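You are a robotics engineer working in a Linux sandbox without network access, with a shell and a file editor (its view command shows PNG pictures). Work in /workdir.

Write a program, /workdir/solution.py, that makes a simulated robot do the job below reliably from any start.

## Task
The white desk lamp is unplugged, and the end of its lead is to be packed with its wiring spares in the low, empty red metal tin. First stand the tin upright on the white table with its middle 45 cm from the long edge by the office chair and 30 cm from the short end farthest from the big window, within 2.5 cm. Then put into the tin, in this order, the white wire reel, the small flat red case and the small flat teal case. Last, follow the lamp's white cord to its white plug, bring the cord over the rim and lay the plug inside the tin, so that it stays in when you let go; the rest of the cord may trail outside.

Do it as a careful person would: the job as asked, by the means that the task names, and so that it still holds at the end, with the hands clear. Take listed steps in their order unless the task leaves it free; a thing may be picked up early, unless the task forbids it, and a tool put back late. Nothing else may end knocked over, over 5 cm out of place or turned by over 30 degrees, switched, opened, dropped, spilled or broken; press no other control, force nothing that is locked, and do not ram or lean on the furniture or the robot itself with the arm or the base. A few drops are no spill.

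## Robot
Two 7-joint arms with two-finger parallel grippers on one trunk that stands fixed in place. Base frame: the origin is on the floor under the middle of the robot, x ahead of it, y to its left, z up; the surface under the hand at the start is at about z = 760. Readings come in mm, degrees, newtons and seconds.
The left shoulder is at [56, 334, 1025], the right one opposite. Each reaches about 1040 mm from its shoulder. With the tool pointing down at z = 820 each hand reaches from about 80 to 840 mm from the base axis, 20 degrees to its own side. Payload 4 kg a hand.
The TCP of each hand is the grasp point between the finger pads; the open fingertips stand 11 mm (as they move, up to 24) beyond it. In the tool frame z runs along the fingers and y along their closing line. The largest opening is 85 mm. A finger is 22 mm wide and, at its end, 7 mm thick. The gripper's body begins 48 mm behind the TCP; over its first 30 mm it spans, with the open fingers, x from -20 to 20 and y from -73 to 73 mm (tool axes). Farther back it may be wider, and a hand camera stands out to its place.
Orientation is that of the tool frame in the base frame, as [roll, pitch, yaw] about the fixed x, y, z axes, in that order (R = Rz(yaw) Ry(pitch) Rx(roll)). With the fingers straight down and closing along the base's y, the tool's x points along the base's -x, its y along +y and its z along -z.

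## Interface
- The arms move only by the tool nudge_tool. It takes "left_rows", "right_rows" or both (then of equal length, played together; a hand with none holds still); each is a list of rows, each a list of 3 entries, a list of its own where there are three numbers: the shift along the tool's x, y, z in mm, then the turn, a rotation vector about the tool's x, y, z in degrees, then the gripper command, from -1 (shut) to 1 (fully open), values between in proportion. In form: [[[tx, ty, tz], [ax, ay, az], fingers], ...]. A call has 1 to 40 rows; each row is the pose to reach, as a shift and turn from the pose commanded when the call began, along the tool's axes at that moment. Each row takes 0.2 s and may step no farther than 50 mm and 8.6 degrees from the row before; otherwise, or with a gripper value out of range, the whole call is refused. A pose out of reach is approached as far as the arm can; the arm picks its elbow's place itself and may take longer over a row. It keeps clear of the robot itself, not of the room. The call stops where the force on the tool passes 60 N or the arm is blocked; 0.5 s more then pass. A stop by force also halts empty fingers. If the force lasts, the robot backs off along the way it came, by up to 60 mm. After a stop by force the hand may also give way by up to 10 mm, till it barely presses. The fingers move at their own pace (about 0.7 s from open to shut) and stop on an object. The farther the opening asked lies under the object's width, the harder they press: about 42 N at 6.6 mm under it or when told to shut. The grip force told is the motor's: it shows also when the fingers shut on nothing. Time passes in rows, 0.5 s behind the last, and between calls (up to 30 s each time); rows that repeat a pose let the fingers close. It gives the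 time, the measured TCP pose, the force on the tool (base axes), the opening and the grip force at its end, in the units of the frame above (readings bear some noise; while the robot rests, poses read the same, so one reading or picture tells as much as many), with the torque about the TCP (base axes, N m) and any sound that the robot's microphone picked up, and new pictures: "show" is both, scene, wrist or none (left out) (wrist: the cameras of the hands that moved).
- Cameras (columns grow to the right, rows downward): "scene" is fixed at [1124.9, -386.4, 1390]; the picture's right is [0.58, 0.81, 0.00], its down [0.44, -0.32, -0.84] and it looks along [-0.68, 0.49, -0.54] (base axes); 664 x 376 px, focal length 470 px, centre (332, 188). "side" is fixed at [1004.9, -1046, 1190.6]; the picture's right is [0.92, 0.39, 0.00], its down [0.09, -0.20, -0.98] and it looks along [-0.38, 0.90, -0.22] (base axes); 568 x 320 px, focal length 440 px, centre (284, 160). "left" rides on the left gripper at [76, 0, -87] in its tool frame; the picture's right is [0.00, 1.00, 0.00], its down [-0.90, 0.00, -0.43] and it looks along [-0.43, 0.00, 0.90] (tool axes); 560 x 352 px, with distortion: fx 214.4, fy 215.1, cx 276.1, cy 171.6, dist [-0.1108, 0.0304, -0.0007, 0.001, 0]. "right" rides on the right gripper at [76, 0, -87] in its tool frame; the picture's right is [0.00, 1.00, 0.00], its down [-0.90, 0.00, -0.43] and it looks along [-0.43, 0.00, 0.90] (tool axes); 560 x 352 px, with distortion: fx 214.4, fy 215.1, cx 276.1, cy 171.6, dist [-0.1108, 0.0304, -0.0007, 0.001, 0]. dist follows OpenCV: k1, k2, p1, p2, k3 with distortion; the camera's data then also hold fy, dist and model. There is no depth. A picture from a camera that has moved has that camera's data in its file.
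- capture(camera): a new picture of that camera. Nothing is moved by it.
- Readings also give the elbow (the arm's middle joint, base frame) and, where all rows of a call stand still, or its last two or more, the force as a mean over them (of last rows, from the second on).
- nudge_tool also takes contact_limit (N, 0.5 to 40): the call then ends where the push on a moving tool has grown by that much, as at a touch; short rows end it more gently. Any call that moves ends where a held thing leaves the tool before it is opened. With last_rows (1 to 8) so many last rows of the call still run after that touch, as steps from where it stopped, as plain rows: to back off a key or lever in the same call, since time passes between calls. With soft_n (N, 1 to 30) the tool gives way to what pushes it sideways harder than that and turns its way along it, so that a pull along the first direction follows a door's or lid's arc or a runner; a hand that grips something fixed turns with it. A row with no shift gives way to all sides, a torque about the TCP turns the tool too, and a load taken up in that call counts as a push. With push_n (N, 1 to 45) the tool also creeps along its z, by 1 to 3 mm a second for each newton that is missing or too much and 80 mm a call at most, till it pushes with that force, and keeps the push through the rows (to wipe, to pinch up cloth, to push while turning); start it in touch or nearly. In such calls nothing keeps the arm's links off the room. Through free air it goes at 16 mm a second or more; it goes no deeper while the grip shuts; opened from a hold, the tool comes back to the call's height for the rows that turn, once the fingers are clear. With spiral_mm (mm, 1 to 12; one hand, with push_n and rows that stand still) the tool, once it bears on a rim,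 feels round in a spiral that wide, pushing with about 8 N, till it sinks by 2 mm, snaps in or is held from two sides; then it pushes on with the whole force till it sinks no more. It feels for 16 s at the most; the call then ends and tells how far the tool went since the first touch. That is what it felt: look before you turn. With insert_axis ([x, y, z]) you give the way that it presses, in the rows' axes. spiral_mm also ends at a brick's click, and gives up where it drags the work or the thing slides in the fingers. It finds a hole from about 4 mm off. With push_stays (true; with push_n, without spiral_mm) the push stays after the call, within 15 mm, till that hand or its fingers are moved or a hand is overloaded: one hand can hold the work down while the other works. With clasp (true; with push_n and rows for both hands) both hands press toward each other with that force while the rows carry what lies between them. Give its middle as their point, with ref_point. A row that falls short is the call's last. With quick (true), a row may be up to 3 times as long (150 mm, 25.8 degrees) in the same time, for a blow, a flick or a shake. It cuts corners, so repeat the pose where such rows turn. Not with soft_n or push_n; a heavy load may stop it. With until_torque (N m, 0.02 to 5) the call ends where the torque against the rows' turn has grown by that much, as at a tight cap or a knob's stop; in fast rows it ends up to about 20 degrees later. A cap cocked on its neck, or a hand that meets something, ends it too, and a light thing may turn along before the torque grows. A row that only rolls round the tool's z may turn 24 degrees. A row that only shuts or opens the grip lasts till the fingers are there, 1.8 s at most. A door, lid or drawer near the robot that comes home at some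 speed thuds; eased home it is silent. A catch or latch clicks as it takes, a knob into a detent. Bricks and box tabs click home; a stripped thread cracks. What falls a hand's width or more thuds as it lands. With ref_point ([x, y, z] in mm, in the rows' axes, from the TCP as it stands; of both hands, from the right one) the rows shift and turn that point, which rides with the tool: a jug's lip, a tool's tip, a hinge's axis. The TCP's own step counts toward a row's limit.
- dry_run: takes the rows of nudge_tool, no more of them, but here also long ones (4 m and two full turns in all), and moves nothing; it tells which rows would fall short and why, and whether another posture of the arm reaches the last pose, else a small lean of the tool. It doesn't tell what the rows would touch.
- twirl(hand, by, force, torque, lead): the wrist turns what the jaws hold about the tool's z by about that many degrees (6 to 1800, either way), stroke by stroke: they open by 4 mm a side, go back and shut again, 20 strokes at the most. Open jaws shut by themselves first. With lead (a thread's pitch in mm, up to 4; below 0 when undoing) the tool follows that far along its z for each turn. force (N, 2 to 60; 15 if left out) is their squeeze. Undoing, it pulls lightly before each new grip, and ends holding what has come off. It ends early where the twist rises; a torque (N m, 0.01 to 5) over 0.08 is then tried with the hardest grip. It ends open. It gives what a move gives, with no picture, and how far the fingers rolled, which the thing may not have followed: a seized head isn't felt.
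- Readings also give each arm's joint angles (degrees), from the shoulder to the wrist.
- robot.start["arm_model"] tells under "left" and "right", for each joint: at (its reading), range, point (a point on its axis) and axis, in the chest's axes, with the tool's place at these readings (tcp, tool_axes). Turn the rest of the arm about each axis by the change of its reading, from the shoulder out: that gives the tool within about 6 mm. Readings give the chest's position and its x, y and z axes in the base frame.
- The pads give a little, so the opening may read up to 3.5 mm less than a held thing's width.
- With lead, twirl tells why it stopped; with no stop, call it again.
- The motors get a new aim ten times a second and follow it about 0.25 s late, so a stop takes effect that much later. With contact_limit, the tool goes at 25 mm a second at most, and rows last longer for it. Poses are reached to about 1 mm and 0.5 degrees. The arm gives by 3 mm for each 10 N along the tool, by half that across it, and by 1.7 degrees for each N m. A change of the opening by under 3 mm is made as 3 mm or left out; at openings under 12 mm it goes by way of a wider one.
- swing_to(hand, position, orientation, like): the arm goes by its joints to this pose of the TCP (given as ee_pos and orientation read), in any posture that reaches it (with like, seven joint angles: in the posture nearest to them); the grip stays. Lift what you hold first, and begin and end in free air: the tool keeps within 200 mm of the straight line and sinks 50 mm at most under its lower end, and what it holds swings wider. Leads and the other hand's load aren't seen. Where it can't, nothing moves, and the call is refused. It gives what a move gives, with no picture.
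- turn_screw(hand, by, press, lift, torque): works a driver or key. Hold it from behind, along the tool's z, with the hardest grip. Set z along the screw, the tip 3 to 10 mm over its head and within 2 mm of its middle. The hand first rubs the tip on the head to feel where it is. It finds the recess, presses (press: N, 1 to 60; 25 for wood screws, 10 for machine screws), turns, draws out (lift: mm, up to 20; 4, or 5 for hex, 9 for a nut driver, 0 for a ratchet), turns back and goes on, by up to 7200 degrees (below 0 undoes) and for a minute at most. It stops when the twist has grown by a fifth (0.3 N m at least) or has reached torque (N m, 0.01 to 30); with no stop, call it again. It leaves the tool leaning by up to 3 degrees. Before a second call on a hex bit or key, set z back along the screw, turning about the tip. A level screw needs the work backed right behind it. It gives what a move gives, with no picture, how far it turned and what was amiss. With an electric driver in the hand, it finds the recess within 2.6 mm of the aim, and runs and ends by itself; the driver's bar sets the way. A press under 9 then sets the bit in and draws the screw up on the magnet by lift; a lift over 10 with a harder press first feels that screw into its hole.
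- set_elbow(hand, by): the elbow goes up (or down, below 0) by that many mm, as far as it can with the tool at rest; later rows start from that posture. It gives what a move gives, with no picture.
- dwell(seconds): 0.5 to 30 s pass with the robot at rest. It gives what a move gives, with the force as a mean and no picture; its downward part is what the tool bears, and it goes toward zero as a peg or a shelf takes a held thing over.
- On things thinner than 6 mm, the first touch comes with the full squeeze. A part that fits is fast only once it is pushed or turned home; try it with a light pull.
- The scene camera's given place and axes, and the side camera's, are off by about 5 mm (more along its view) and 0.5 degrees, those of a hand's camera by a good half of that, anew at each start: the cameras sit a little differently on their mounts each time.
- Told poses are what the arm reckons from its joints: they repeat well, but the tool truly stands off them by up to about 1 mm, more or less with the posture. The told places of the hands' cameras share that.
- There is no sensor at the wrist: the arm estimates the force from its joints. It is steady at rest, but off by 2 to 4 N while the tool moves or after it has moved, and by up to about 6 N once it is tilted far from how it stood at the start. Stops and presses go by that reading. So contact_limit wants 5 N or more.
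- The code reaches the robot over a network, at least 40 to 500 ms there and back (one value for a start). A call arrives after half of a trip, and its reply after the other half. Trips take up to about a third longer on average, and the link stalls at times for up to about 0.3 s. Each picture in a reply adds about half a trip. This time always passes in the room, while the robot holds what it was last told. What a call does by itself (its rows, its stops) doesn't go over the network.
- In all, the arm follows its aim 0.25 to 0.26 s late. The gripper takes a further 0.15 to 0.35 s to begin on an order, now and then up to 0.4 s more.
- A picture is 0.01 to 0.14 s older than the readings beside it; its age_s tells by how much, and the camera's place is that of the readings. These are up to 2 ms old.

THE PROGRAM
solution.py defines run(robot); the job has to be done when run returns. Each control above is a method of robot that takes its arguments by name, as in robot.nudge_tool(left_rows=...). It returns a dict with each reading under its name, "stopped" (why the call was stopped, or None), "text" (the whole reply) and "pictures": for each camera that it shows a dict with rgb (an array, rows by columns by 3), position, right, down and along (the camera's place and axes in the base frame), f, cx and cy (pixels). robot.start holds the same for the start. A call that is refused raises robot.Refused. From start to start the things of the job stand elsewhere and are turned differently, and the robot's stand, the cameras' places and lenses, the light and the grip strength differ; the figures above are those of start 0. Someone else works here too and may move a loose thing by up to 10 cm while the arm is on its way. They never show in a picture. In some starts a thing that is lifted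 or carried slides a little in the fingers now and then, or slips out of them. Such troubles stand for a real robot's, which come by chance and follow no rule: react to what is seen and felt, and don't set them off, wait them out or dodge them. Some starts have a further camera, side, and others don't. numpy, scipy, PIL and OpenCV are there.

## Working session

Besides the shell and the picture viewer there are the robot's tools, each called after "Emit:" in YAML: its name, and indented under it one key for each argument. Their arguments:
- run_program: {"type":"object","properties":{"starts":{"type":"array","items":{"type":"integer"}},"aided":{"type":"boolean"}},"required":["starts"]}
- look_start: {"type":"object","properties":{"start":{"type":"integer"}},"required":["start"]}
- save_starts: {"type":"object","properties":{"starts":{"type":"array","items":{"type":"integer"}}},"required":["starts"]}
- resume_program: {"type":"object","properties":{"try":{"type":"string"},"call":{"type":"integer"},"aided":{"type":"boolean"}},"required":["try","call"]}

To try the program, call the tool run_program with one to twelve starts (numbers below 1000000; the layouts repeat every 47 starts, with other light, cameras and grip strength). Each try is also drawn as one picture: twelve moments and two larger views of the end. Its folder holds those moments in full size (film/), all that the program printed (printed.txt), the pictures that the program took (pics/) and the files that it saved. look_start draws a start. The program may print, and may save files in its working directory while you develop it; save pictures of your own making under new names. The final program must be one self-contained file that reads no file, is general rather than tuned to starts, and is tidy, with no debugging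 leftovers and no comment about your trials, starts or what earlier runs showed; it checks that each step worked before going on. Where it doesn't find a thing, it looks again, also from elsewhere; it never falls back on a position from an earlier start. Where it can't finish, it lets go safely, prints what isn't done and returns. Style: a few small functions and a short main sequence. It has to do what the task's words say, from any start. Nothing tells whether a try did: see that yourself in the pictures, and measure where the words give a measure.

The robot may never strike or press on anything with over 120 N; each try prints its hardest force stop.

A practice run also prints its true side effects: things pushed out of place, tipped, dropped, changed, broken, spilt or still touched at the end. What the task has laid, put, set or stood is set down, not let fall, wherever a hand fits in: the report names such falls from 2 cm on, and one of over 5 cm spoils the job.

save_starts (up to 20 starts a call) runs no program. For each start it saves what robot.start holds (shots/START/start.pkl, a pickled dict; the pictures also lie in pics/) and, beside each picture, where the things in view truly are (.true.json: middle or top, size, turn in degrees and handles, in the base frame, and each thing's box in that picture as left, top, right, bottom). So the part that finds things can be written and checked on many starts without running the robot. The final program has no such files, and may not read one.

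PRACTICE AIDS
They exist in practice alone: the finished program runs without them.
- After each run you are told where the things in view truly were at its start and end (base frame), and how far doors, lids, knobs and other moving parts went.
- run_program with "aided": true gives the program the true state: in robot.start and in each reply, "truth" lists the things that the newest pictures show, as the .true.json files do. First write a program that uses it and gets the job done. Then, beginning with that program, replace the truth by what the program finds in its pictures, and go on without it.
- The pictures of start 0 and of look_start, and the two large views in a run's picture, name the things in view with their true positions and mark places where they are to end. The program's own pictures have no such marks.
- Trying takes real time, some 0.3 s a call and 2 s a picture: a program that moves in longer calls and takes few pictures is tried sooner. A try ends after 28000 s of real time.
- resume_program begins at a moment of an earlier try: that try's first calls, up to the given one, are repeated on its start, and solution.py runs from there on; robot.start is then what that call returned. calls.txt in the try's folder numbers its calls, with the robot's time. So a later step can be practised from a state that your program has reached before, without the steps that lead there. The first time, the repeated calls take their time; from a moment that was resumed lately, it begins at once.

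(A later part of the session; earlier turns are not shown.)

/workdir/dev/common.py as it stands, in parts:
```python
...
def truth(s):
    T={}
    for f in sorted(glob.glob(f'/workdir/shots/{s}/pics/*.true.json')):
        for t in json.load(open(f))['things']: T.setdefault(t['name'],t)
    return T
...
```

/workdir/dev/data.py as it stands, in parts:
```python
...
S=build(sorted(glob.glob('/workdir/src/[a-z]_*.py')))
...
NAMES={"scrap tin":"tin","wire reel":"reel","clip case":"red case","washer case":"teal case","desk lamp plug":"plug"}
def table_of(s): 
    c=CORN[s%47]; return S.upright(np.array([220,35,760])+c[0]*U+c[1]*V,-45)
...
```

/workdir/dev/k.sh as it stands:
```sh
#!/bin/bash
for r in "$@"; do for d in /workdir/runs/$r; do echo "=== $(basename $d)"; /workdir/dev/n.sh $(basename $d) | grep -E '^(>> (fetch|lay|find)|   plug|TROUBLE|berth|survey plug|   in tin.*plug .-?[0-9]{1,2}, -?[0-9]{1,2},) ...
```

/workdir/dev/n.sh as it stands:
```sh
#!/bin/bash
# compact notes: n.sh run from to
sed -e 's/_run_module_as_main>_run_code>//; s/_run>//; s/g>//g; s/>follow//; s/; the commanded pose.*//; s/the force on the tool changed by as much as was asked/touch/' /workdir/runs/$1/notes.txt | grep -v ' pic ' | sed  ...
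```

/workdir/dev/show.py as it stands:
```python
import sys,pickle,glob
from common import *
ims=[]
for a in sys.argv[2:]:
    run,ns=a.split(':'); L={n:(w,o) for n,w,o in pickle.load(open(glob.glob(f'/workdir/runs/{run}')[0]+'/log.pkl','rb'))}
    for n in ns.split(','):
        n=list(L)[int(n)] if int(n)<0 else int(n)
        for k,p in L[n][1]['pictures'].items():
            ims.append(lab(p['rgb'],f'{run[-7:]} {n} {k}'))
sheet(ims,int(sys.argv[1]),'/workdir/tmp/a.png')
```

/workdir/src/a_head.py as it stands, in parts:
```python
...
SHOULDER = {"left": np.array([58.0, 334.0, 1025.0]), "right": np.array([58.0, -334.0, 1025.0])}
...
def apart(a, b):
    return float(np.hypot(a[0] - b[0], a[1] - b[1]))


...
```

View /workdir/start0/pics/000_scene.png

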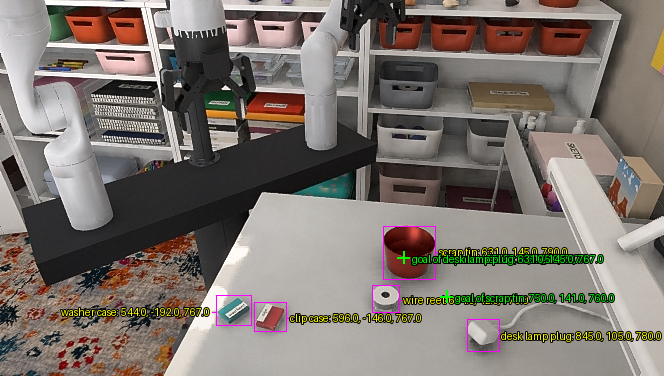

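```bash
cd /workdir; dev/k.sh '008_start*' | cut -c1-200; ls runs/008_start0/film
```

```text
=== 008_start0
survey plug [394.8 492.2  31.1] 146.2
   plug [395.1 493.2  29.6] boot 129.8 pitch -19.5 roll -0.0 up 0.9 score 173.8 err [0.6 0.1 0.7] -1.2 tilt 21
>> fetch_plug
TROUBLE the teal case left the fingers
>> lay_plug
   plug [173.2 634.2  26. ] boot 73.1 pitch -16.8 roll -47.3 up 0.6 score 183.3 err [ 2.6  0.7 -0.8] -0.8 tilt 53
berth yaw 92.9 dip 19.8 lean -8.0 strain 6.0
   in tin: reel [14, -2, 14] t0 red case [13, -1, 31] t0 teal case [16, -1, 45] t0 plug [-19, 2, 56] t17 tin-goal [4.9 0. ] tilt 0
=== 008_start1
survey plug [273.5 869.9  27.3] 176.5
>> fetch_near teal case
>> lay_plug
   plug [273.4 866.9  28.5] boot 152.0 pitch -24.4 roll -1.7 up 0.9 score 252.4 err [-3.  -0.4 -0.2] -7.2 tilt 44
>> fetch_plug
TROUBLE the grip on the plug is 0 mm wide
>> lay_plug
   plug [271.2 890.1  20.8] boot 138.1 pitch 3.0 roll -75.4 up 0.2 score 261.1 err [1.8 0.8 0.4] -10.6 tilt 70
>> fetch_plug
TROUBLE the plug isn't as it was last seen
>> lay_plug
   plug [283.4 902.7  28.7] boot 130.1 pitch -12.0 roll -1.0 up 1.0 score 205.9 err [-15.9  -1.5   1.4] -7.7 tilt 90
>> fetch_plug
TROUBLE the grip on the plug is 4 mm wide
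>> lay_plug
   plug [395.  857.5  26.5] boot 154.6 pitch 66.1 roll 7.5 up 0.4 score 146.9 err [ 20.  -71.8   4.9] 51.9 tilt 90
>> fetch_plug
TROUBLE the hand can't get at the plug
=== 008_start2
survey plug [191.  884.6  30.6] 228.5
>> fetch_near teal case
>> lay_plug
   plug [184.8 880.8  32.7] boot -0.2 pitch 10.1 roll 0.3 up 1.0 score 261.3 err [ 4.1 -1.7  2.3] -5.2 tilt 2
>> fetch_plug
   plug [165.2 712.5  32.2] boot 27.6 pitch 5.4 roll -2.5 up 1.0 score 230.1 err [ 2.4 -0.9  1.8] -3.6 tilt 2
berth yaw 92.9 dip 19.8 lean -8.0 strain 31.9
=== 008_start4
survey plug [191.2 876.5  30.6] 239.8
>> fetch_near teal case
>> lay_plug
   plug [189.6 876.7  31.1] boot 3.7 pitch 9.4 roll -0.1 up 1.0 score 263.6 err [ 3.3 -0.6  0.7] -4.3 tilt 2
>> fetch_plug
   plug [195.  652.3  31. ] boot 49.8 pitch 5.7 roll 0.0 up 1.0 score 215.9 err [1.7 0.5 0.6] -1.2 tilt 2
berth yaw 92.9 dip 19.8 lean -8.0 strain 27.9
   in tin: reel [14, 0, 14] t0 red case [14, 0, 31] t0 teal case [16, 0, 45] t0 plug [-19, 8, 55] t18 tin-goal [1.3 2.1] tilt 0
=== 008_start5
survey plug [ 81.7 587.3  19.3] 133.0
>> fetch_near red case
>> fetch_near teal case
>> lay_plug
   plug [ 79.2 580.3  31.2] boot 59.3 pitch 7.8 roll 0.6 up 1.0 score 201.4 err [3.7 0.3 0.8] -1.7 tilt 7
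berth yaw 95.7 dip 19.2 lean -16.0 strain 20.2
   in tin: reel [11, 0, 14] t0 red case [13, 0, 31] t0 teal case [16, 0, 45] t0 plug [-22, -2, 54] t2 tin-goal [-1.7 -1.4] tilt 0
=== 008_start6
survey plug [304.  568.5  31.5] 208.4
   plug [305.  567.6  30.9] boot 79.1 pitch 3.3 roll 0.1 up 1.0 score 191.6 err [ 1.9 -0.   0.5] 0.1 tilt 1
>> fetch_plug
>> fetch_near reel
TROUBLE the reel isn't as it was last seen
TROUBLE the reel isn't as it was last seen
>> fetch_near teal case
>> lay_plug
   plug [198.9 626.4  30. ] boot 44.1 pitch 2.7 roll -1.2 up 1.0 score 205.9 err [ 0.5 -1.  -0.5] 0.1 tilt 2
berth yaw -0.0 dip 25.0 lean 0.0 strain 60.7
   in tin: reel [15, 0, 14] t0 red case [13, 1, 31] t0 teal case [15, 4, 45] t0 plug [-13, 2, 55] t2 tin-goal [-3.8  5. ] tilt 0
=== 008_start7
survey plug [203.4 797.1  32. ] 249.7
TROUBLE the tin left the fingers
   plug [200.4 797.2  32.6] boot 178.7 pitch -8.1 roll -0.8 up 1.0 score 225.7 err [-0.  -0.   2.2] -1.2 tilt 10
>> fetch_plug
   plug [223.  657.1  24.7] boot -122.0 pitch 41.5 roll -0.4 up 0.7 score 150.5 err [0.6 0.5 0.6] -0.3 tilt 41
>> fetch_plug
>> fetch_near reel
TROUBLE the reel isn't as it was last seen
TROUBLE the tin isn't as it was last seen
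   plug [157.8 570.4  22.1] boot 192.9 pitch 47.4 roll -1.7 up 0.7 score 137.1 err [-76.2  -8.3  -0.3] -34.0 tilt 45
>> fetch_plug
TROUBLE the fingers met something at the plug
TROUBLE the red case is not to be seen
TROUBLE the red case is not to be seen
TROUBLE the red case is not to be seen
=== 008_start8
survey plug [183.7 881.7  28.3] 218.3
>> fetch_near reel
TROUBLE the reel isn't as it was last seen
>> fetch_near teal case
>> lay_plug
   plug [185.3 883.7  30.6] boot -28.3 pitch 7.8 roll 1.9 up 1.0 score 201.3 err [ 1.5 -0.6  0.2] -5.0 tilt 7
>> fetch_plug
TROUBLE the hand can't get at the plug
>> lay_plug
   plug [185.5 883.5  32. ] boot -29.5 pitch 8.3 roll 1.7 up 1.0 score 211.7 err [ 1.5 -1.   1.6] -6.3 tilt 7
>> fetch_plug
TROUBLE the hand can't get at the plug
>> lay_plug
   plug [185.9 885.   29.7] boot -23.1 pitch 3.9 roll -0.0 up 1.0 score 201.3 err [ 2.5  0.3 -0.7] -0.1 tilt 7
>> fetch_plug
   plug [211.1 674.5  22.6] boot 36.0 pitch 40.6 roll 0.1 up 0.8 score 219.6 err [ 0.3 -0.6 -0.6] 0.1 tilt 45
berth yaw -0.0 dip 25.0 lean 0.0 strain 58.3
TROUBLE the grip on the plug is 5 mm wide
>> lay_plug
   plug [235.3 657.1  27.4] boot 114.9 pitch 51.1 roll -38.9 up -0.0 score 218.4 err [-0.1 -0.3  0.4] -0.1 tilt 90
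berth yaw 108.2 dip 47.4 lean -16.0 strain 24.5
   in tin: reel [14, 1, 14] t0 red case [15, 0, 31] t0 teal case [17, 1, 45] t0 plug [-16, -4, 53] t102 tin-goal [ 0.7 -1.7] tilt 0
00_0s.png
01_21s.png
02_46s.png
03_62s.png
04_80s.png
05_98s.png
06_110s.png
07_132s.png
08_157s.png
09_185s.png
10_216s.png
11_242s.png
```

```bash
cd /workdir/dev; python show.py 3 008_start0:-3,-2,-1 008_start4:-3,-2,-1 008_start6:-3,-2,-1
```

```text
(no output)
```

View /workdir/tmp/a.png

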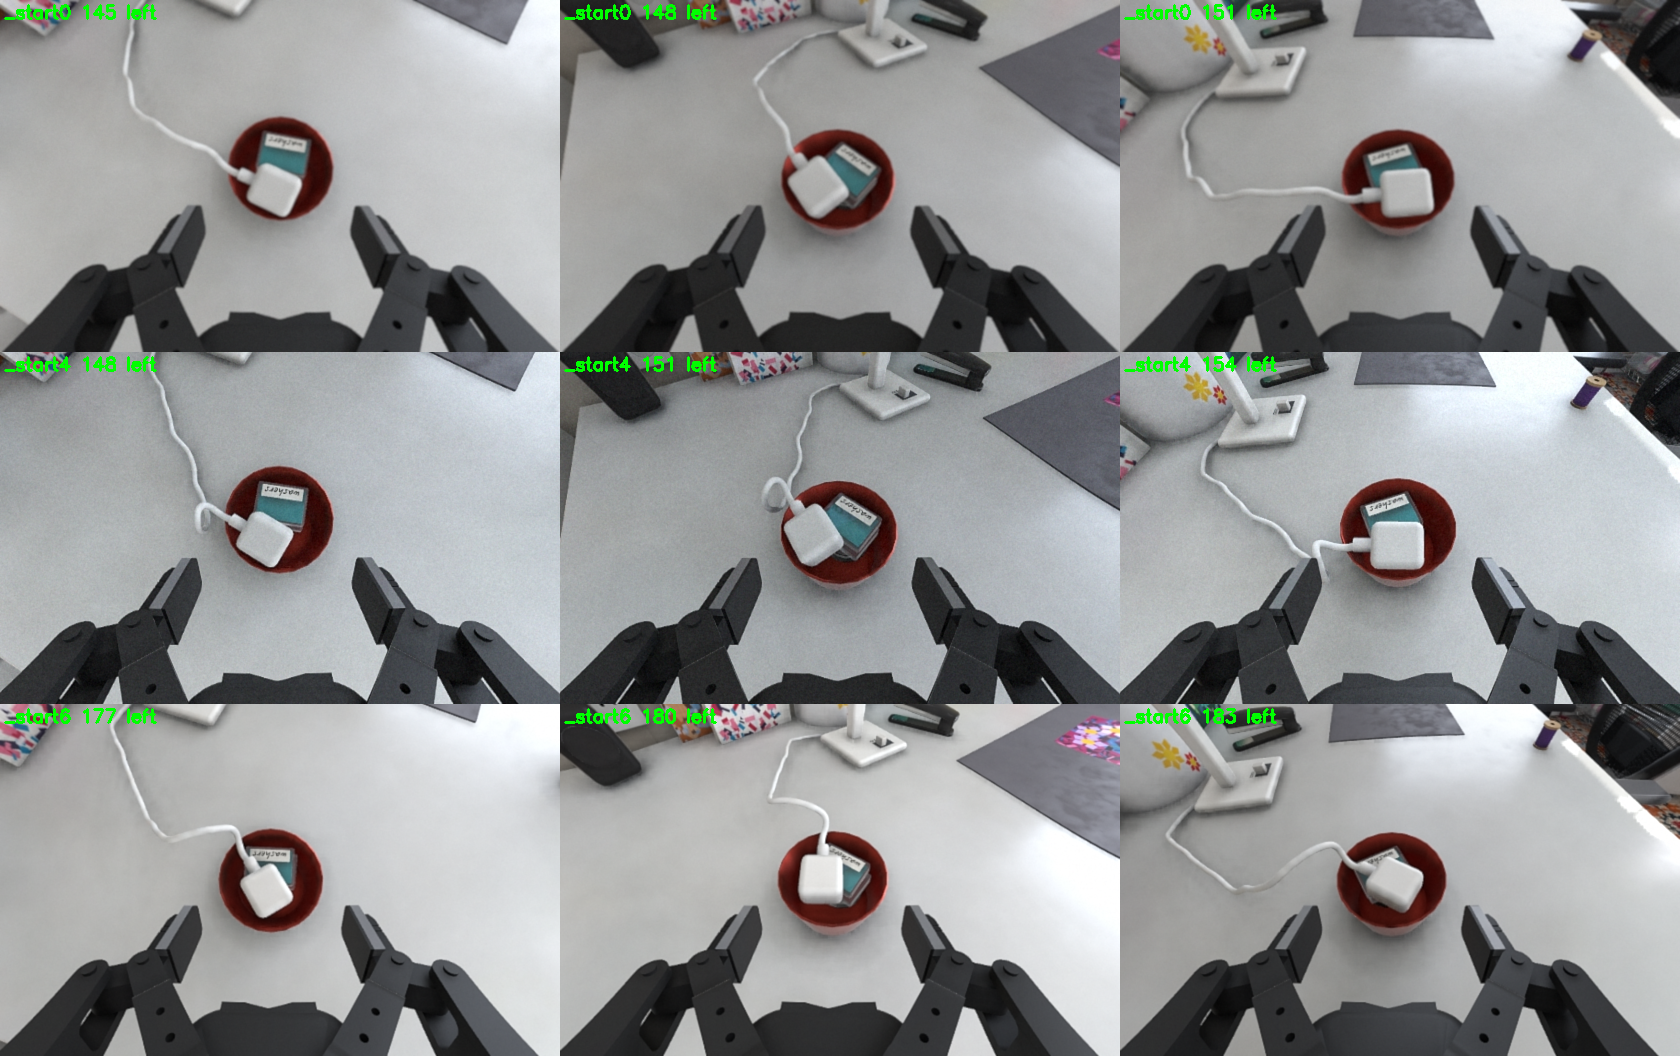

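```bash
cd /workdir; dev/n.sh 008_start7 | grep -n -E 'pack|TROUBLE|short|in tin' | sed -e 's/work>//' | cut -c1-200 | sed -n 1,70p
```

```text
27:TROUBLE the tin left the fingers
98:   in tin: reel [69, -181, 10] t0 red case [-14, -257, 7] t0 teal case [-76, -168, 7] t0 plug [-43, 199, 16] t45 tin-goal [-1.8  3. ] tilt 0
99:>> pack reel
107:89 pack>fetch_near>take>grip l t 172.0 [699.4, -101.6, 855.5] [-179.9, -15.0, -30.3] F [-0.6, -0.6, 0.5] w 69.9 0.0 [39, 65, 17, 35, -16, 67, 1] 1201  
108:90 pack>fetch_near>take>move l t 173.2 [704.8, -106.0, 833.0] [-179.9, -15.1, -29.8] F [0.5, -0.5, -1.1] w 69.9 0.1 [39, 67, 17, 33, -16, 66, 0] 1185  
109:91 pack>fetch_near>take>feel l t 175.7 [714.4, -110.0, 792.9] [179.8, -15.0, -30.1] F [-0.6, 0.2, -1.4] w 69.9 0.0 [38, 72, 16, 30, -16, 64, 1] 1152  
111:93 pack>fetch_near>take>grip l t 178.1 [714.7, -110.1, 792.7] [179.8, -15.1, -30.1] F [-0.2, 0.2, -1.5] w 44.5 42.6 [38, 72, 16, 30, -16, 64, 1] 1152  
112:94 pack>fetch_near>take>move l t 179.5 [715.1, -110.4, 822.9] [179.8, -15.1, -30.1] F [-1.6, 0.2, -2.4] w 44.5 42.9 [38, 71, 16, 27, -16, 68, 0] 1162  
115:97 pack>fetch_near>set_down>feel l t 185.9 [428.9, -23.3, 792.4] [-179.9, -14.8, -74.5] F [-0.2, -0.5, 1.7] w 44.5 43.0 [35, 40, -5, 106, -14, 23, 48] 1350 stopped in row 7 (left hand): touch
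116:98 pack>fetch_near>set_down>let_go>grip l t 187.3 [428.8, -23.3, 792.4] [-179.9, -14.8, -74.5] F [-0.3, -0.3, 1.2] w 62.3 0.1 [35, 40, -5, 106, -14, 23, 48] 1350  
120:100 pack>take>travel>move l t 191.1 [416.8, -17.7, 856.6] [-179.9, -11.0, -44.3] F [-0.4, 0.4, -0.4] w 85.1 0.1 [53, 31, 13, 104, -12, 34, 11] 1383  
123:TROUBLE the reel isn't as it was last seen
124:>> pack reel
127:102 pack>take>travel>move l t 192.5 [418.3, -17.2, 856.6] [-179.9, -11.0, -44.9] F [-1.9, -1.5, -0.7] w 85.1 0.0 [53, 32, 13, 104, -12, 34, 12] 1383  
129:104 pack>take>grip l t 194.3 [418.3, -17.2, 856.5] [-179.9, -11.0, -44.9] F [-2.0, -1.5, -0.7] w 70.3 0.1 [53, 32, 13, 104, -12, 34, 12] 1383  
130:105 pack>take>move l t 195.2 [420.8, -21.4, 834.4] [179.7, -11.0, -45.4] F [-0.7, 0.5, -1.0] w 70.3 0.1 [51, 34, 11, 105, -13, 31, 14] 1372  
131:106 pack>take>feel l t 197.6 [427.0, -26.0, 793.5] [179.9, -10.9, -45.0] F [0.0, 0.1, 0.9] w 70.3 0.1 [50, 39, 9, 105, -14, 26, 14] 1350  
133:108 pack>take>grip l t 200.1 [427.2, -25.6, 793.6] [-180.0, -10.9, -45.0] F [0.8, 0.0, 0.1] w 47.5 42.8 [50, 39, 9, 105, -14, 26, 14] 1350  
134:109 pack>take>move l t 201.5 [427.5, -25.6, 823.1] [-180.0, -11.0, -45.0] F [-0.1, -0.4, -2.8] w 47.5 42.7 [51, 36, 11, 104, -13, 30, 13] 1364  
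135:110 pack>travel>move l t 203.3 [588.4, 25.7, 861.4] [-180.0, -24.7, -30.0] F [-0.3, 0.4, 0.1] w 47.5 42.7 [37, 37, 12, 97, -19, 23, 17] 1359  
136:111 pack>travel>move l t 205.3 [750.7, 76.8, 901.6] [-179.7, -11.4, -28.6] F [1.3, 1.2, -0.4] w 47.5 42.6 [24, 60, 15, 37, -15, 73, 14] 1237  
137:112 pack>travel>move l t 206.2 [750.5, 76.4, 875.1] [179.8, -11.1, -28.5] F [-0.8, 1.0, 0.3] w 47.5 42.3 [23, 61, 14, 39, -16, 70, 15] 1229  
139:114 pack>move l t 207.3 [750.0, 75.4, 861.1] [179.8, -10.9, -28.5] F [0.7, -1.7, 0.8] w 47.5 43.1 [24, 62, 14, 40, -16, 69, 15] 1224  
140:115 pack>feel l t 210.6 [754.8, 74.8, 807.7] [-179.7, -10.8, -28.6] F [0.6, 0.0, 0.1] w 47.5 42.9 [24, 65, 15, 42, -17, 64, 16] 1200  
141:short 1.2
142:116 pack>let_go>grip l t 212.1 [754.2, 74.2, 807.9] [-179.7, -10.8, -28.6] F [0.0, -0.2, -0.2] w 53.2 0.1 [24, 65, 15, 42, -17, 64, 16] 1200  
143:117 pack>let_go>move l t 213.9 [745.3, 79.5, 861.9] [-179.7, -10.8, -28.6] F [1.4, -0.5, -0.8] w 53.2 0.1 [24, 60, 15, 43, -16, 68, 16] 1232  
147:   in tin: reel [13, 0, 14] t0 red case [-14, -258, 7] t0 teal case [-76, -169, 7] t0 plug [-44, 197, 16] t45 tin-goal [-0.8  4. ] tilt 0
149:>> pack red case
152:120 pack>take>travel>move l t 218.8 [592.9, -152.2, 847.9] [-179.9, -11.2, 27.1] F [-0.2, -0.3, -0.1] w 85.1 0.0 [57, 70, 51, 31, -38, 84, -62] 1161  
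153:121 pack>take>travel>raise_elbow l t 220.9 [592.8, -152.0, 849.0] [180.0, -11.1, 27.0] F [-0.6, 0.6, -2.5] w 85.1 0.0 [51, 67, 20, 30, -8, 80, -70] 1186  
155:123 pack>take>grip l t 222.7 [592.8, -152.0, 849.0] [180.0, -11.1, 27.0] F [-0.6, 0.5, -2.4] w 72.6 0.0 [51, 67, 20, 30, -8, 80, -70] 1186  
156:124 pack>take>move l t 224.3 [595.8, -149.5, 825.4] [180.0, -11.1, 27.5] F [-1.2, -1.1, 1.2] w 72.6 0.0 [51, 68, 20, 32, -8, 77, -70] 1179  
157:125 pack>take>feel l t 227.5 [603.8, -146.8, 785.8] [180.0, -11.1, 27.1] F [0.0, 0.5, -2.0] w 72.6 0.0 [50, 71, 20, 33, -8, 73, -69] 1159  
159:127 pack>take>grip l t 230.0 [602.7, -146.6, 786.5] [180.0, -11.1, 27.0] F [0.5, -0.3, -2.3] w 50.2 42.8 [51, 71, 20, 34, -8, 73, -69] 1161  
160:128 pack>take>move l t 231.4 [603.2, -145.8, 816.6] [180.0, -11.1, 27.1] F [0.8, 0.1, -0.8] w 50.2 42.5 [50, 69, 20, 32, -8, 77, -69] 1172  
161:129 pack>travel>move l t 233.8 [747.6, 78.8, 898.3] [179.7, -10.7, -28.6] F [0.4, 1.0, -1.3] w 50.2 42.4 [20, 60, 2, 37, -4, 73, 11] 1237  
162:130 pack>travel>move l t 234.7 [748.5, 78.4, 868.2] [-179.7, -11.5, -28.6] F [0.3, 0.9, 0.7] w 50.2 42.7 [20, 60, 2, 42, -4, 67, 11] 1236  
164:132 pack>move l t 235.8 [746.9, 79.1, 852.5] [179.8, -10.7, -28.5] F [-0.3, 0.1, -0.1] w 50.2 41.8 [20, 61, 2, 42, -4, 66, 11] 1228  
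165:133 pack>feel l t 238.7 [752.0, 74.7, 810.2] [179.9, -11.1, -28.5] F [-2.1, -0.2, 3.0] w 50.2 43.1 [20, 64, 2, 43, -4, 62, 11] 1208  
166:short 3.0
167:134 pack>move l t 239.6 [751.6, 74.9, 810.3] [179.9, -11.1, -28.5] F [-0.7, -0.9, 2.3] w 50.2 42.5 [20, 64, 2, 43, -4, 62, 11] 1209  
168:135 pack>let_go>grip l t 241.3 [751.4, 74.7, 809.1] [179.9, -10.9, -28.5] F [0.0, 1.5, -1.4] w 56.6 0.1 [20, 64, 2, 43, -4, 62, 11] 1207  
169:136 pack>let_go>move l t 243.2 [742.4, 80.2, 862.5] [179.9, -10.9, -28.5] F [-1.1, 0.1, -3.2] w 56.6 0.1 [20, 60, 2, 44, -4, 66, 11] 1238  
174:   in tin: reel [-6, -2, 105] t25 red case [7, 0, 130] t25 teal case [-32, -162, 7] t0 plug [1, 204, 16] t45 tin-goal [-42.8  19. ] tilt 25
175:TROUBLE the tin isn't as it was last seen
194:TROUBLE the fingers met something at the plug
221:   in tin: reel [-10, -8, 14] t0 red case [-3, -1, 31] t0 teal case [-77, -168, 7] t0 plug [-31, 207, 16] t45 tin-goal [-0.8  3. ] tilt 0
222:>> pack red case
241:TROUBLE the red case is not to be seen
242:>> pack red case
261:TROUBLE the red case is not to be seen
262:>> pack red case
281:TROUBLE the red case is not to be seen
```

```bash
cd /workdir; dev/n.sh 007_start2 | grep -n -E 'pack|TROUBLE|short|in tin' | sed -e 's/work>//' | cut -c1-200 | sed -n 1,30p
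```

```text
32:   in tin: reel [-239, -140, 10] t0 red case [-266, -287, 7] t0 teal case [81, -297, 7] t0 plug [11, 444, 21] t2 tin-goal [-3.1  2.1] tilt 0
33:>> pack reel
36:27 pack>take>travel>move l t 56.0 [455.5, 72.9, 852.2] [-179.7, -11.4, -30.1] F [-0.4, -1.9, 0.3] w 85.3 0.0 [51, 30, 25, 111, -23, 32, 18]  
38:29 pack>take>grip l t 57.6 [455.8, 72.6, 851.9] [-179.7, -11.3, -30.1] F [-0.3, -1.6, 0.7] w 70.6 0.0 [51, 30, 25, 110, -23, 32, 18]  
39:30 pack>take>move l t 58.4 [457.8, 71.5, 830.2] [179.7, -10.8, -29.9] F [-2.4, -2.4, -1.2] w 70.6 0.0 [49, 33, 22, 111, -25, 30, 20]  
40:31 pack>take>feel l t 60.8 [466.1, 66.8, 788.8] [179.7, -10.9, -30.0] F [-3.3, -0.4, 0.8] w 70.6 0.1 [45, 38, 18, 110, -28, 24, 22]  
42:33 pack>take>grip l t 63.4 [466.7, 66.6, 789.9] [-179.9, -10.9, -30.4] F [-1.3, 0.0, 1.1] w 47.9 39.2 [47, 38, 20, 110, -29, 24, 24]  
43:34 pack>take>move l t 64.8 [466.0, 66.8, 819.2] [-180.0, -11.0, -30.4] F [-2.4, -1.8, -1.9] w 47.9 39.9 [49, 35, 22, 110, -26, 29, 22]  
44:35 pack>travel>move l t 68.1 [750.5, 71.7, 869.2] [179.9, -10.9, -28.4] F [-4.5, -2.5, -1.4] w 47.9 39.6 [26, 62, 24, 39, -24, 72, 18]  
46:37 pack>move l t 69.2 [751.4, 70.6, 859.6] [179.9, -11.3, -29.0] F [-0.9, 0.9, 1.3] w 47.9 39.4 [27, 62, 23, 40, -25, 69, 18]  
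47:38 pack>feel l t 73.2 [755.1, 68.4, 801.2] [-179.8, -11.1, -29.0] F [-1.3, -1.5, 0.4] w 47.9 39.8 [27, 66, 22, 42, -25, 64, 19] stopped in row 16 (left hand): touch
48:short 10.2
49:39 pack>move l t 74.1 [754.7, 68.3, 801.9] [-179.8, -11.1, -29.0] F [-2.3, -2.5, -0.7] w 47.9 39.3 [27, 66, 22, 42, -25, 64, 19]  
50:40 pack>let_go>grip l t 75.5 [754.8, 68.2, 802.2] [-179.9, -11.1, -29.0] F [-2.2, -2.5, -0.6] w 53.3 0.0 [27, 66, 22, 42, -25, 64, 19]  
51:41 pack>let_go>move l t 77.3 [745.7, 73.5, 856.4] [-179.8, -11.1, -29.0] F [-1.8, -1.5, -0.5] w 53.3 0.0 [27, 61, 22, 43, -23, 68, 19]  
56:   in tin: reel [-4, -1, 108] t28 red case [-217, -279, 7] t0 teal case [130, -289, 7] t0 plug [60, 451, 21] t2 tin-goal [-49.1  19.1] tilt 28
57:TROUBLE the tin isn't as it was last seen
70:TROUBLE the plug isn't as it was last seen
86:TROUBLE the fingers met something at the plug
103:TROUBLE the fingers met something at the plug
```

```bash
cd /workdir/dev; cat t21.py; cat > t22.py <<'E'
from data import *
for s in range(20):
    T={NAMES[k]:v for k,v in truth(s).items() if k in NAMES}; tb=table_of(s)
    f=lambda n:((np.array(T[n]['centre'])-tb.p)@tb.R).round().astype(int).tolist() if n in T else None
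    p=T.get('plug')
    print(s,'corner',tb.p[:2].round(), 'plug',f('plug'),p and (p['yaw'],p['tilt'],round(S.apart(p['centre'],S.SHOULDER['left']))),'tin',f('tin')[:2],'reel',f('reel') and f('reel')[:2],'red',f('red case') and f('red case')[:2],'teal',f('teal case') and f('teal case')[:2], 'goal r',round(S.apart(tb.p+tb.R@S.GOAL,S.SHOULDER['left'])))
E
python t22.py; python t21.py
```

```text
from pd import *
ims=[]
G=defaultdict(dict)
for s,t,side,v,T in calibrated(old_views(('f0','f1'))): G[s][t]=v
for s in sorted(G):
    tb=table_of(s); u,w=np.meshgrid(np.arange(20,620,1.5),np.arange(960,300,-1.5))
    P=tb.p+np.stack([u,w,0*u+3],-1)@tb.R.T; out=np.zeros(u.shape+(3,),np.uint8)
    v=G[s]['f0'] if 'f0' in G[s] else None
    for t in ('f0','f1')[::-1 if 1 else 1]:
        v=G[s][t]; m=v.project(P).astype(np.float32); im=cv2.remap(v.picture['rgb'],m,None,cv2.INTER_CUBIC)
        ok=np.isfinite(S.sample(v.maps['grey'],m))&(out.sum(2)==0); out[ok]=im[ok]
    out=np.clip((out.astype(float)-70)*1.8,0,255).astype(np.uint8)
    for x in range(100,620,100):
        for y in range(400,960,100): cv2.circle(out,(int((x-20)/1.5),int((960-y)/1.5)),1,(255,0,0),-1)
    cv2.circle(out,(int(280/1.5),int(510/1.5)),33,(0,0,255),1)
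    ims.append(lab(out,s))
sheet(ims,5,'../tmp/a.png')
0 corner [220.  35.] plug [392, 491, 20] (176.0, 21, 820) tin [213, 368] reel [323, 333] red [394, 138] teal [390, 69] goal r 719
1 corner [220. -36.] plug [276, 865, 20] (-155.0, 44, 970) tin [213, 429] reel [292, 282] red [82, 285] teal [461, 111] goal r 741
2 corner [220. -36.] plug [183, 878, 21] (50.0, 2, 920) tin [128, 385] reel [104, 248] red [120, 99] teal [456, 186] goal r 741
3 corner [255.  -0.] plug [186, 892, 18] (-80.0, 43, 974) tin [50, 211] reel [211, 54] red [97, 72] teal [249, 210] goal r 763
4 corner [220.  35.] plug [182, 878, 21] (53.0, 2, 932) tin [188, 199] reel [118, 37] red [63, 185] teal [518, 36] goal r 719
5 corner [291. -36.] plug [75, 578, 21] (106.0, 7, 694) tin [162, 395] reel [336, 81] red [338, 247] teal [481, 288] goal r 807
6 corner [255. -71.] plug [297, 569, 21] (124.0, 1, 838) tin [63, 251] reel [514, 128] red [288, 219] teal [571, 244] goal r 787
7 corner [220. -36.] plug [197, 800, 21] (-135.0, 10, 869) tin [99, 85] reel [410, 299] red [352, 203] teal [267, 271] goal r 741
8 corner [291. -36.] plug [181, 879, 21] (22.0, 7, 990) tin [268, 285] reel [454, 285] red [154, 141] teal [530, 211] goal r 807
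9 corner [255.  -0.] plug [185, 881, 21] (102.0, 8, 964) tin [210, 185] reel [463, 36] red [274, 317] teal [429, 213] goal r 763
10 corner [255.  -0.] plug [403, 554, 19] (32.0, 30, 903) tin [381, 277] reel [429, 39] red [30, 309] teal [350, 135] goal r 763
11 corner [220.  35.] plug [223, 559, 21] (72.0, 17, 718) tin [215, 209] reel [103, 49] red [333, 52] teal [556, 232] goal r 719
12 corner [255. -71.] plug [182, 877, 21] (-98.0, 1, 950) tin [334, 324] reel [276, 111] red [162, 195] teal [518, 292] goal r 787
13 corner [255.  -0.] plug [181, 878, 21] (-111.0, 1, 959) tin [320, 387] reel [360, 34] red [195, 193] teal [539, 238] goal r 763
14 corner [220. -36.] plug [188, 889, 16] (-67.0, 44, 933) tin [386, 388] reel [193, 288] red [317, 247] teal [502, 149] goal r 741
15 corner [255. -71.] plug [233, 558, 20] (-37.0, 22, 777) tin [254, 310] reel [152, 77] red [134, 158] teal [651, 183] goal r 787
16 corner [220.  35.] plug [136, 534, 21] (52.0, 8, 636) tin [181, 420] reel [308, 319] red [115, 255] teal [248, 33] goal r 719
17 corner [291.  35.] plug [135, 512, 20] (153.0, 26, 691) tin [290, 518] reel [208, 45] red [365, 41] teal [516, 201] goal r 787
18 corner [255.  -0.] plug [183, 878, 21] (65.0, 3, 961) tin [324, 340] reel [434, 68] red [238, 126] teal [474, 156] goal r 763
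19 corner [291.  35.] plug [283, 348, 21] (123.0, 4, 725) tin [35, 322] reel [217, 74] red [335, 280] teal [587, 238] goal r 787
```

View /workdir/tmp/a.png

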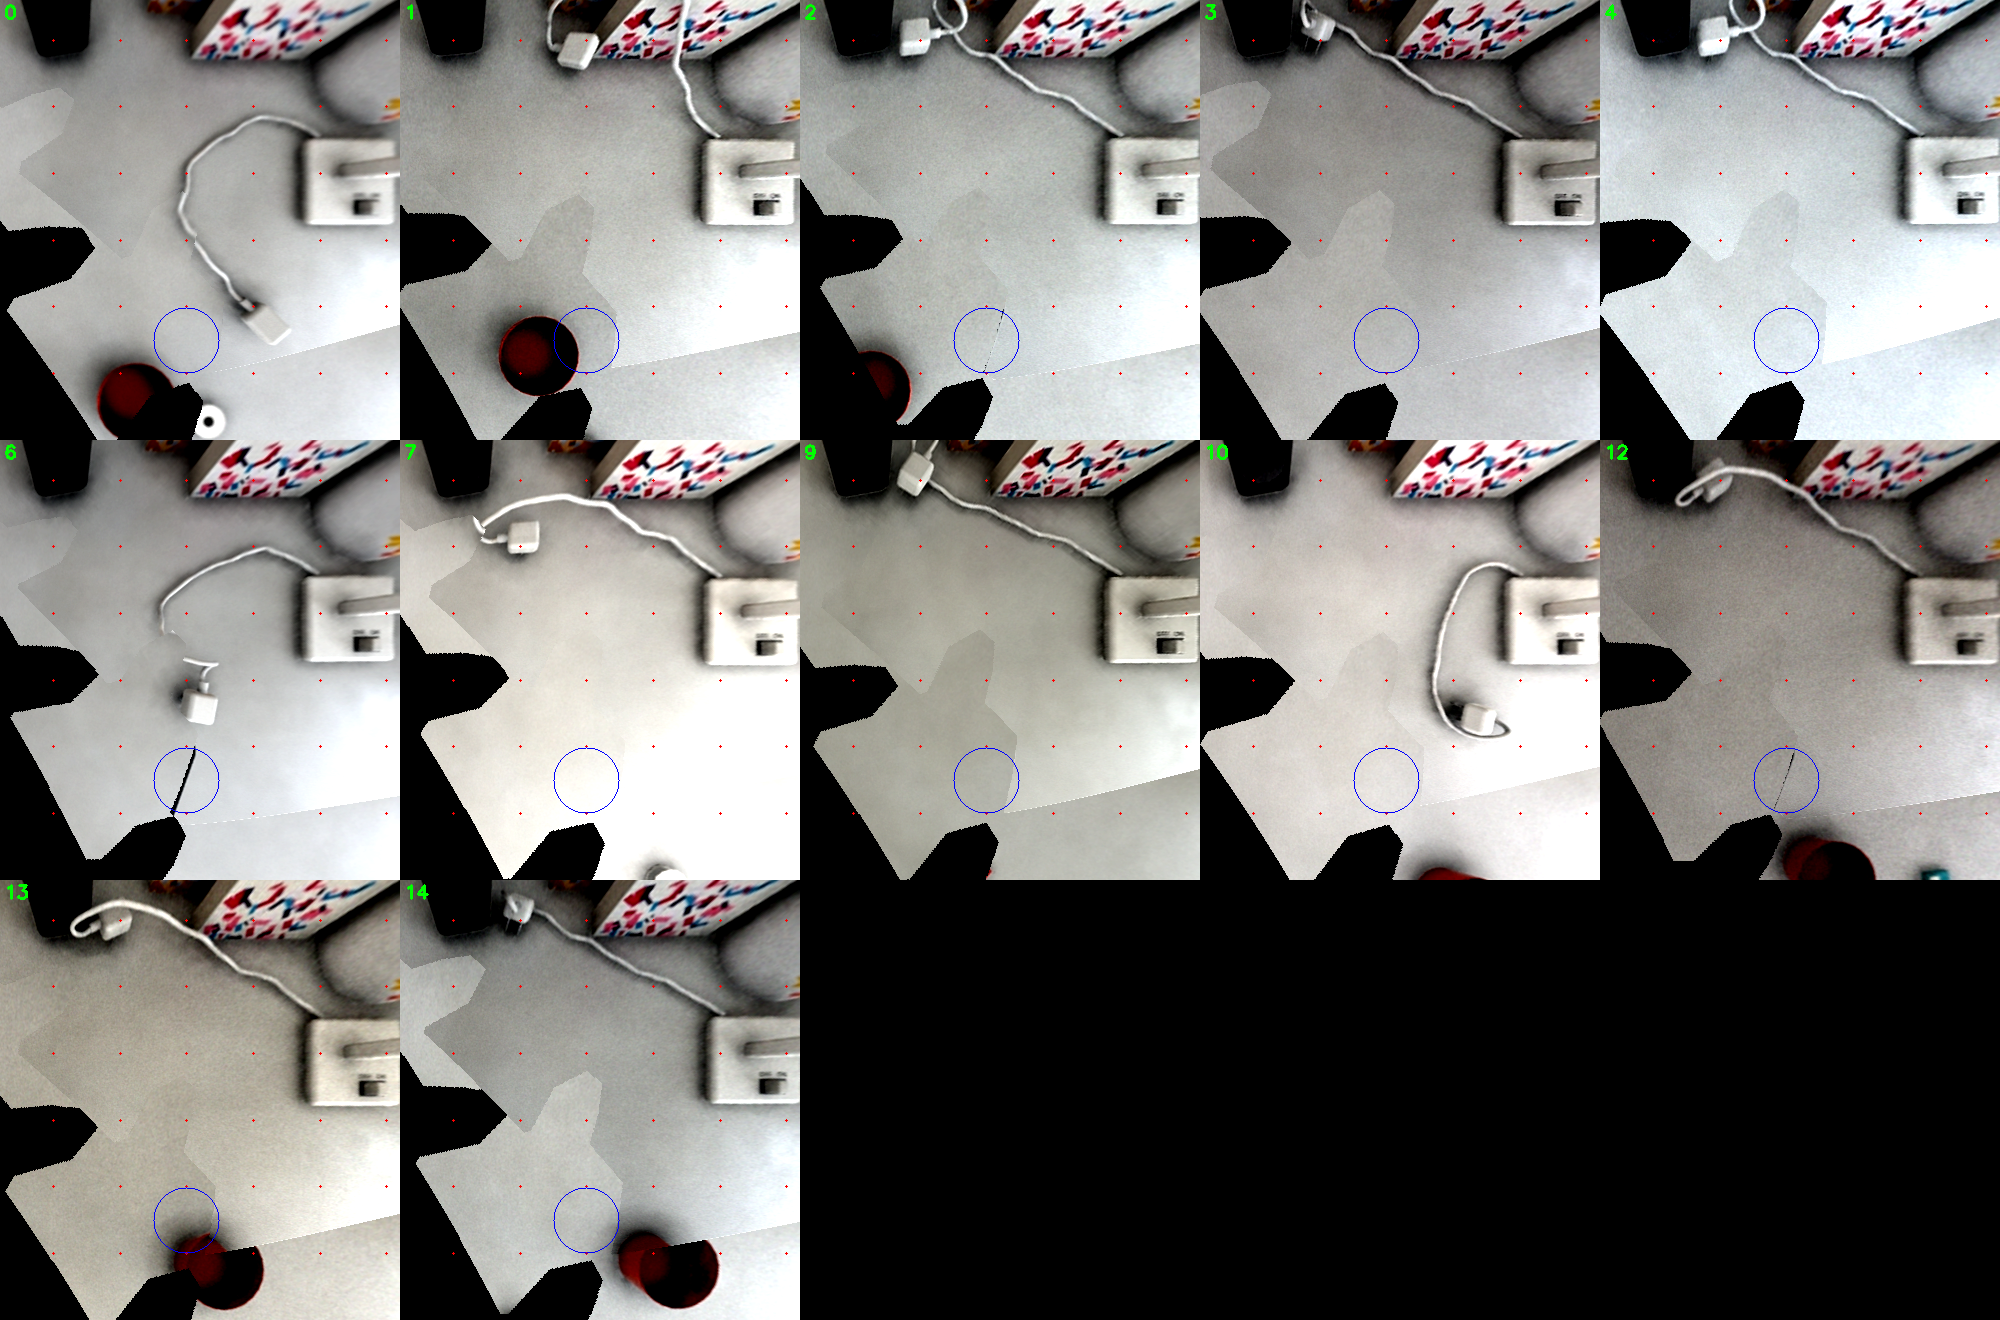

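```bash
cd /workdir; dev/n.sh 008_start1 | awk '/>> lay_plug/{f=1} f' | grep -v 'look_at' | sed -e 's/work>//' | cut -c1-190 | sed -n 1,50p; grep ' pic ' runs/008_start1/notes.txt | tail -22 | cut -c1-100 | sed -e 's/_run_module_as_main>_run_code>//' | awk '{print $1, substr($4,length($4)-30)}' | tr '\n' ';'
```

```text
>> lay_plug
   plug [273.4 866.9  28.5] boot 152.0 pitch -24.4 roll -1.7 up 0.9 score 252.4 err [-3.  -0.4 -0.2] -7.2 tilt 44
>> plan_move plug
   plan None
>> fetch_plug
>> plan_move plug
   plan ('left', 64, 7.8, [191.0, 649.0, 28.0])
105 fetch_plutake>travel>move l t 206.9 [947.3, 379.8, 847.8] [-179.7, -65.6, 2.7] F [0.7, 2.3, 0.0] w 84.8 0.0 [14, 70, 37, 70, 27, -26, -57] 1165  
106 fetch_plutake>travel>move l t 208.8 [953.4, 373.3, 842.1] [179.9, -53.1, 9.0] F [0.6, 2.5, 1.0] w 84.8 0.1 [0, 66, 0, 57, 54, 8, -59] 1197  
confirm_plug 2.6 [0.4 0.4 0. ]
108 lay_plufetch_plutake>grip l t 211.1 [953.3, 373.3, 842.6] [179.9, -53.1, 8.9] F [0.4, 2.5, 1.0] w 64.0 0.1 [0, 66, 0, 57, 54, 8, -59] 1197  
109 lay_plufetch_plutake>move l t 212.5 [971.2, 376.1, 827.8] [-179.7, -52.7, 9.0] F [-1.0, 3.1, -1.6] w 64.0 0.1 [-2, 70, -5, 50, 54, 12, -54] 1169  
110 lay_plufetch_plutake>feel l t 215.2 [1003.4, 381.8, 802.5] [180.0, -52.9, 9.0] F [-2.7, 2.5, -0.1] w 64.0 0.0 [-5, 79, -15, 35, 51, 18, -42] 1109  
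confirm_plug 1.9 [-1.1 -0.1  0. ]
112 lay_plufetch_plutake>grip l t 218.4 [1003.6, 381.6, 802.3] [179.9, -53.3, 9.0] F [-0.7, 3.7, 0.2] w 0.0 31.5 [-5, 78, -14, 36, 52, 18, -43] 1110  
113 lay_plufetch_plutake>grip l t 220.6 [1003.6, 381.5, 802.5] [179.9, -53.3, 8.9] F [-0.6, 3.6, 0.2] w 64.0 0.1 [-5, 78, -14, 36, 52, 18, -43] 1110  
TROUBLE the grip on the plug is 0 mm wide
114 recover>move l t 222.2 [960.4, 375.3, 835.7] [-180.0, -53.4, 9.0] F [0.2, 2.9, -0.1] w 64.0 0.1 [-1, 67, 0, 55, 53, 8, -58] 1187  
>> lay_plug
   plug [271.2 890.1  20.8] boot 138.1 pitch 3.0 roll -75.4 up 0.2 score 261.1 err [1.8 0.8 0.4] -10.6 tilt 70
>> plan_move plug
   plan None
>> fetch_plug
>> plan_move plug
   plan ('left', 60, 7.1, [191.0, 649.0, 21.0])
122 fetch_plutake>travel>move l t 240.1 [961.0, 399.4, 900.2] [-179.4, -53.0, 1.4] F [-0.5, 2.4, 0.2] w 85.3 0.1 [-6, 62, -2, 53, -7, 12, 10] 1220  
123 fetch_plutake>travel>move l t 241.4 [960.9, 398.9, 839.0] [179.9, -52.9, 2.0] F [0.8, 0.8, 0.6] w 85.3 0.0 [-7, 67, -4, 54, -7, 6, 12] 1187  
confirm_plug 2.2 [1.1 0.1 0. ]
125 lay_plufetch_plutake>grip l t 243.9 [960.7, 398.7, 838.6] [179.8, -52.8, 2.1] F [0.8, 1.0, -0.5] w 60.1 0.0 [-7, 67, -4, 54, -7, 6, 12] 1187  
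126 lay_plufetch_plutake>move l t 245.1 [979.5, 400.5, 826.9] [179.5, -53.4, 2.3] F [0.2, 2.2, 0.3] w 60.5 0.3 [-7, 71, -4, 47, -7, 8, 12] 1161  
127 lay_plufetch_plutake>feel l t 248.5 [1012.0, 402.5, 796.3] [179.9, -52.9, 2.1] F [-0.3, 3.4, -0.2] w 60.5 0.2 [-6, 80, -1, 31, -7, 16, 10] 1095  
confirm_plug 0.5 [-4.4 -0.8  0. ]
TROUBLE the plug isn't as it was last seen
129 recover>move l t 250.9 [968.7, 399.5, 829.7] [-179.7, -52.7, 1.8] F [0.2, 2.1, -0.7] w 60.1 0.1 [-6, 69, -3, 51, -7, 7, 11] 1174  
>> lay_plug
   plug [283.4 902.7  28.7] boot 130.1 pitch -12.0 roll -1.0 up 1.0 score 205.9 err [-15.9  -1.5   1.4] -7.7 tilt 90
>> plan_move plug
   plan None
>> fetch_plug
>> plan_move plug
   plan ('left', 64, 8.8, [191.0, 649.0, 29.0])
141 fetch_plutake>travel>move l t 275.2 [934.6, 385.6, 850.5] [-179.5, -73.7, 13.9] F [-0.3, 3.8, 0.1] w 85.3 0.0 [-2, 68, -7, 73, 154, 39, -156] 1180  
142 fetch_plutake>travel>move l t 277.6 [734.4, 389.8, 960.1] [-179.6, -58.9, -6.1] F [1.6, 1.7, -1.7] w 85.3 0.1 [-44, 45, -49, 109, 157, 22, -125] 1326  
143 fetch_plutake>travel>move l t 280.8 [973.4, 409.7, 838.1] [-179.9, -59.0, -6.4] F [1.4, 0.9, 0.7] w 84.8 0.0 [-19, 73, -25, 52, 143, -2, -114] 1153  
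confirm_plug 2.3 [ 3.2 -0.7  0. ]
145 lay_plufetch_plutake>grip l t 283.8 [973.8, 410.4, 838.1] [179.3, -58.9, -5.6] F [0.4, 1.8, 0.6] w 64.0 0.1 [-19, 73, -25, 52, 142, -3, -114] 1153  
146 lay_plufetch_plutake>move l t 285.1 [992.3, 408.3, 825.9] [-179.8, -59.0, -6.4] F [0.8, 2.8, 0.0] w 64.0 0.1 [-15, 76, -20, 45, 141, -6, -116] 1132  
147 lay_plufetch_plutake>feel l t 287.7 [1028.6, 406.0, 804.7] [-179.7, -59.0, -6.5] F [-1.1, 3.1, 1.0] w 64.5 0.5 [-10, 84, -7, 27, 143, -16, -130] 1073  
confirm_plug 1.0 [2.7 0.2 0. ]
149 lay_plufetch_plutake>grip l t 292.4 [1028.9, 406.5, 804.3] [-179.4, -59.2, -6.4] F [0.4, 4.2, 0.1] w 4.4 38.4 [-10, 84, -7, 27, 142, -15, -130] 1073  
79 work>g>pack>take>look;83 work>g>pack>take>look;89 work>g>pack>look;96 g>pack>g>check_tin>look_at>look;98 _plug>inspect_plug>look_at>look;101 _plug>inspect_plug>look_at>look;104 _plug>inspect_plug>look_at>look;107 lay_plug>g>fetch_plug>take>look;111 lay_plug>g>fetch_plug>take>look;116 _plug>inspect_plug>look_at>look;118 _plug>inspect_plug>look_at>look;121 _plug>inspect_plug>look_at>look;124 lay_plug>g>fetch_plug>take>look;128 lay_plug>g>fetch_plug>take>look;133 _plug>inspect_plug>look_at>look;137 _plug>inspect_plug>look_at>look;140 _plug>inspect_plug>look_at>look;144 lay_plug>g>fetch_plug>take>look;148 lay_plug>g>fetch_plug>take>look;154 _plug>inspect_plug>look_at>look;157 _plug>inspect_plug>look_at>look;161 _plug>inspect_plug>look_at>look;
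```

```bash
cd /workdir/dev; python show.py 3 008_start1:101,107,111,121,124,128,140,144,148
```

```text
(no output)
```

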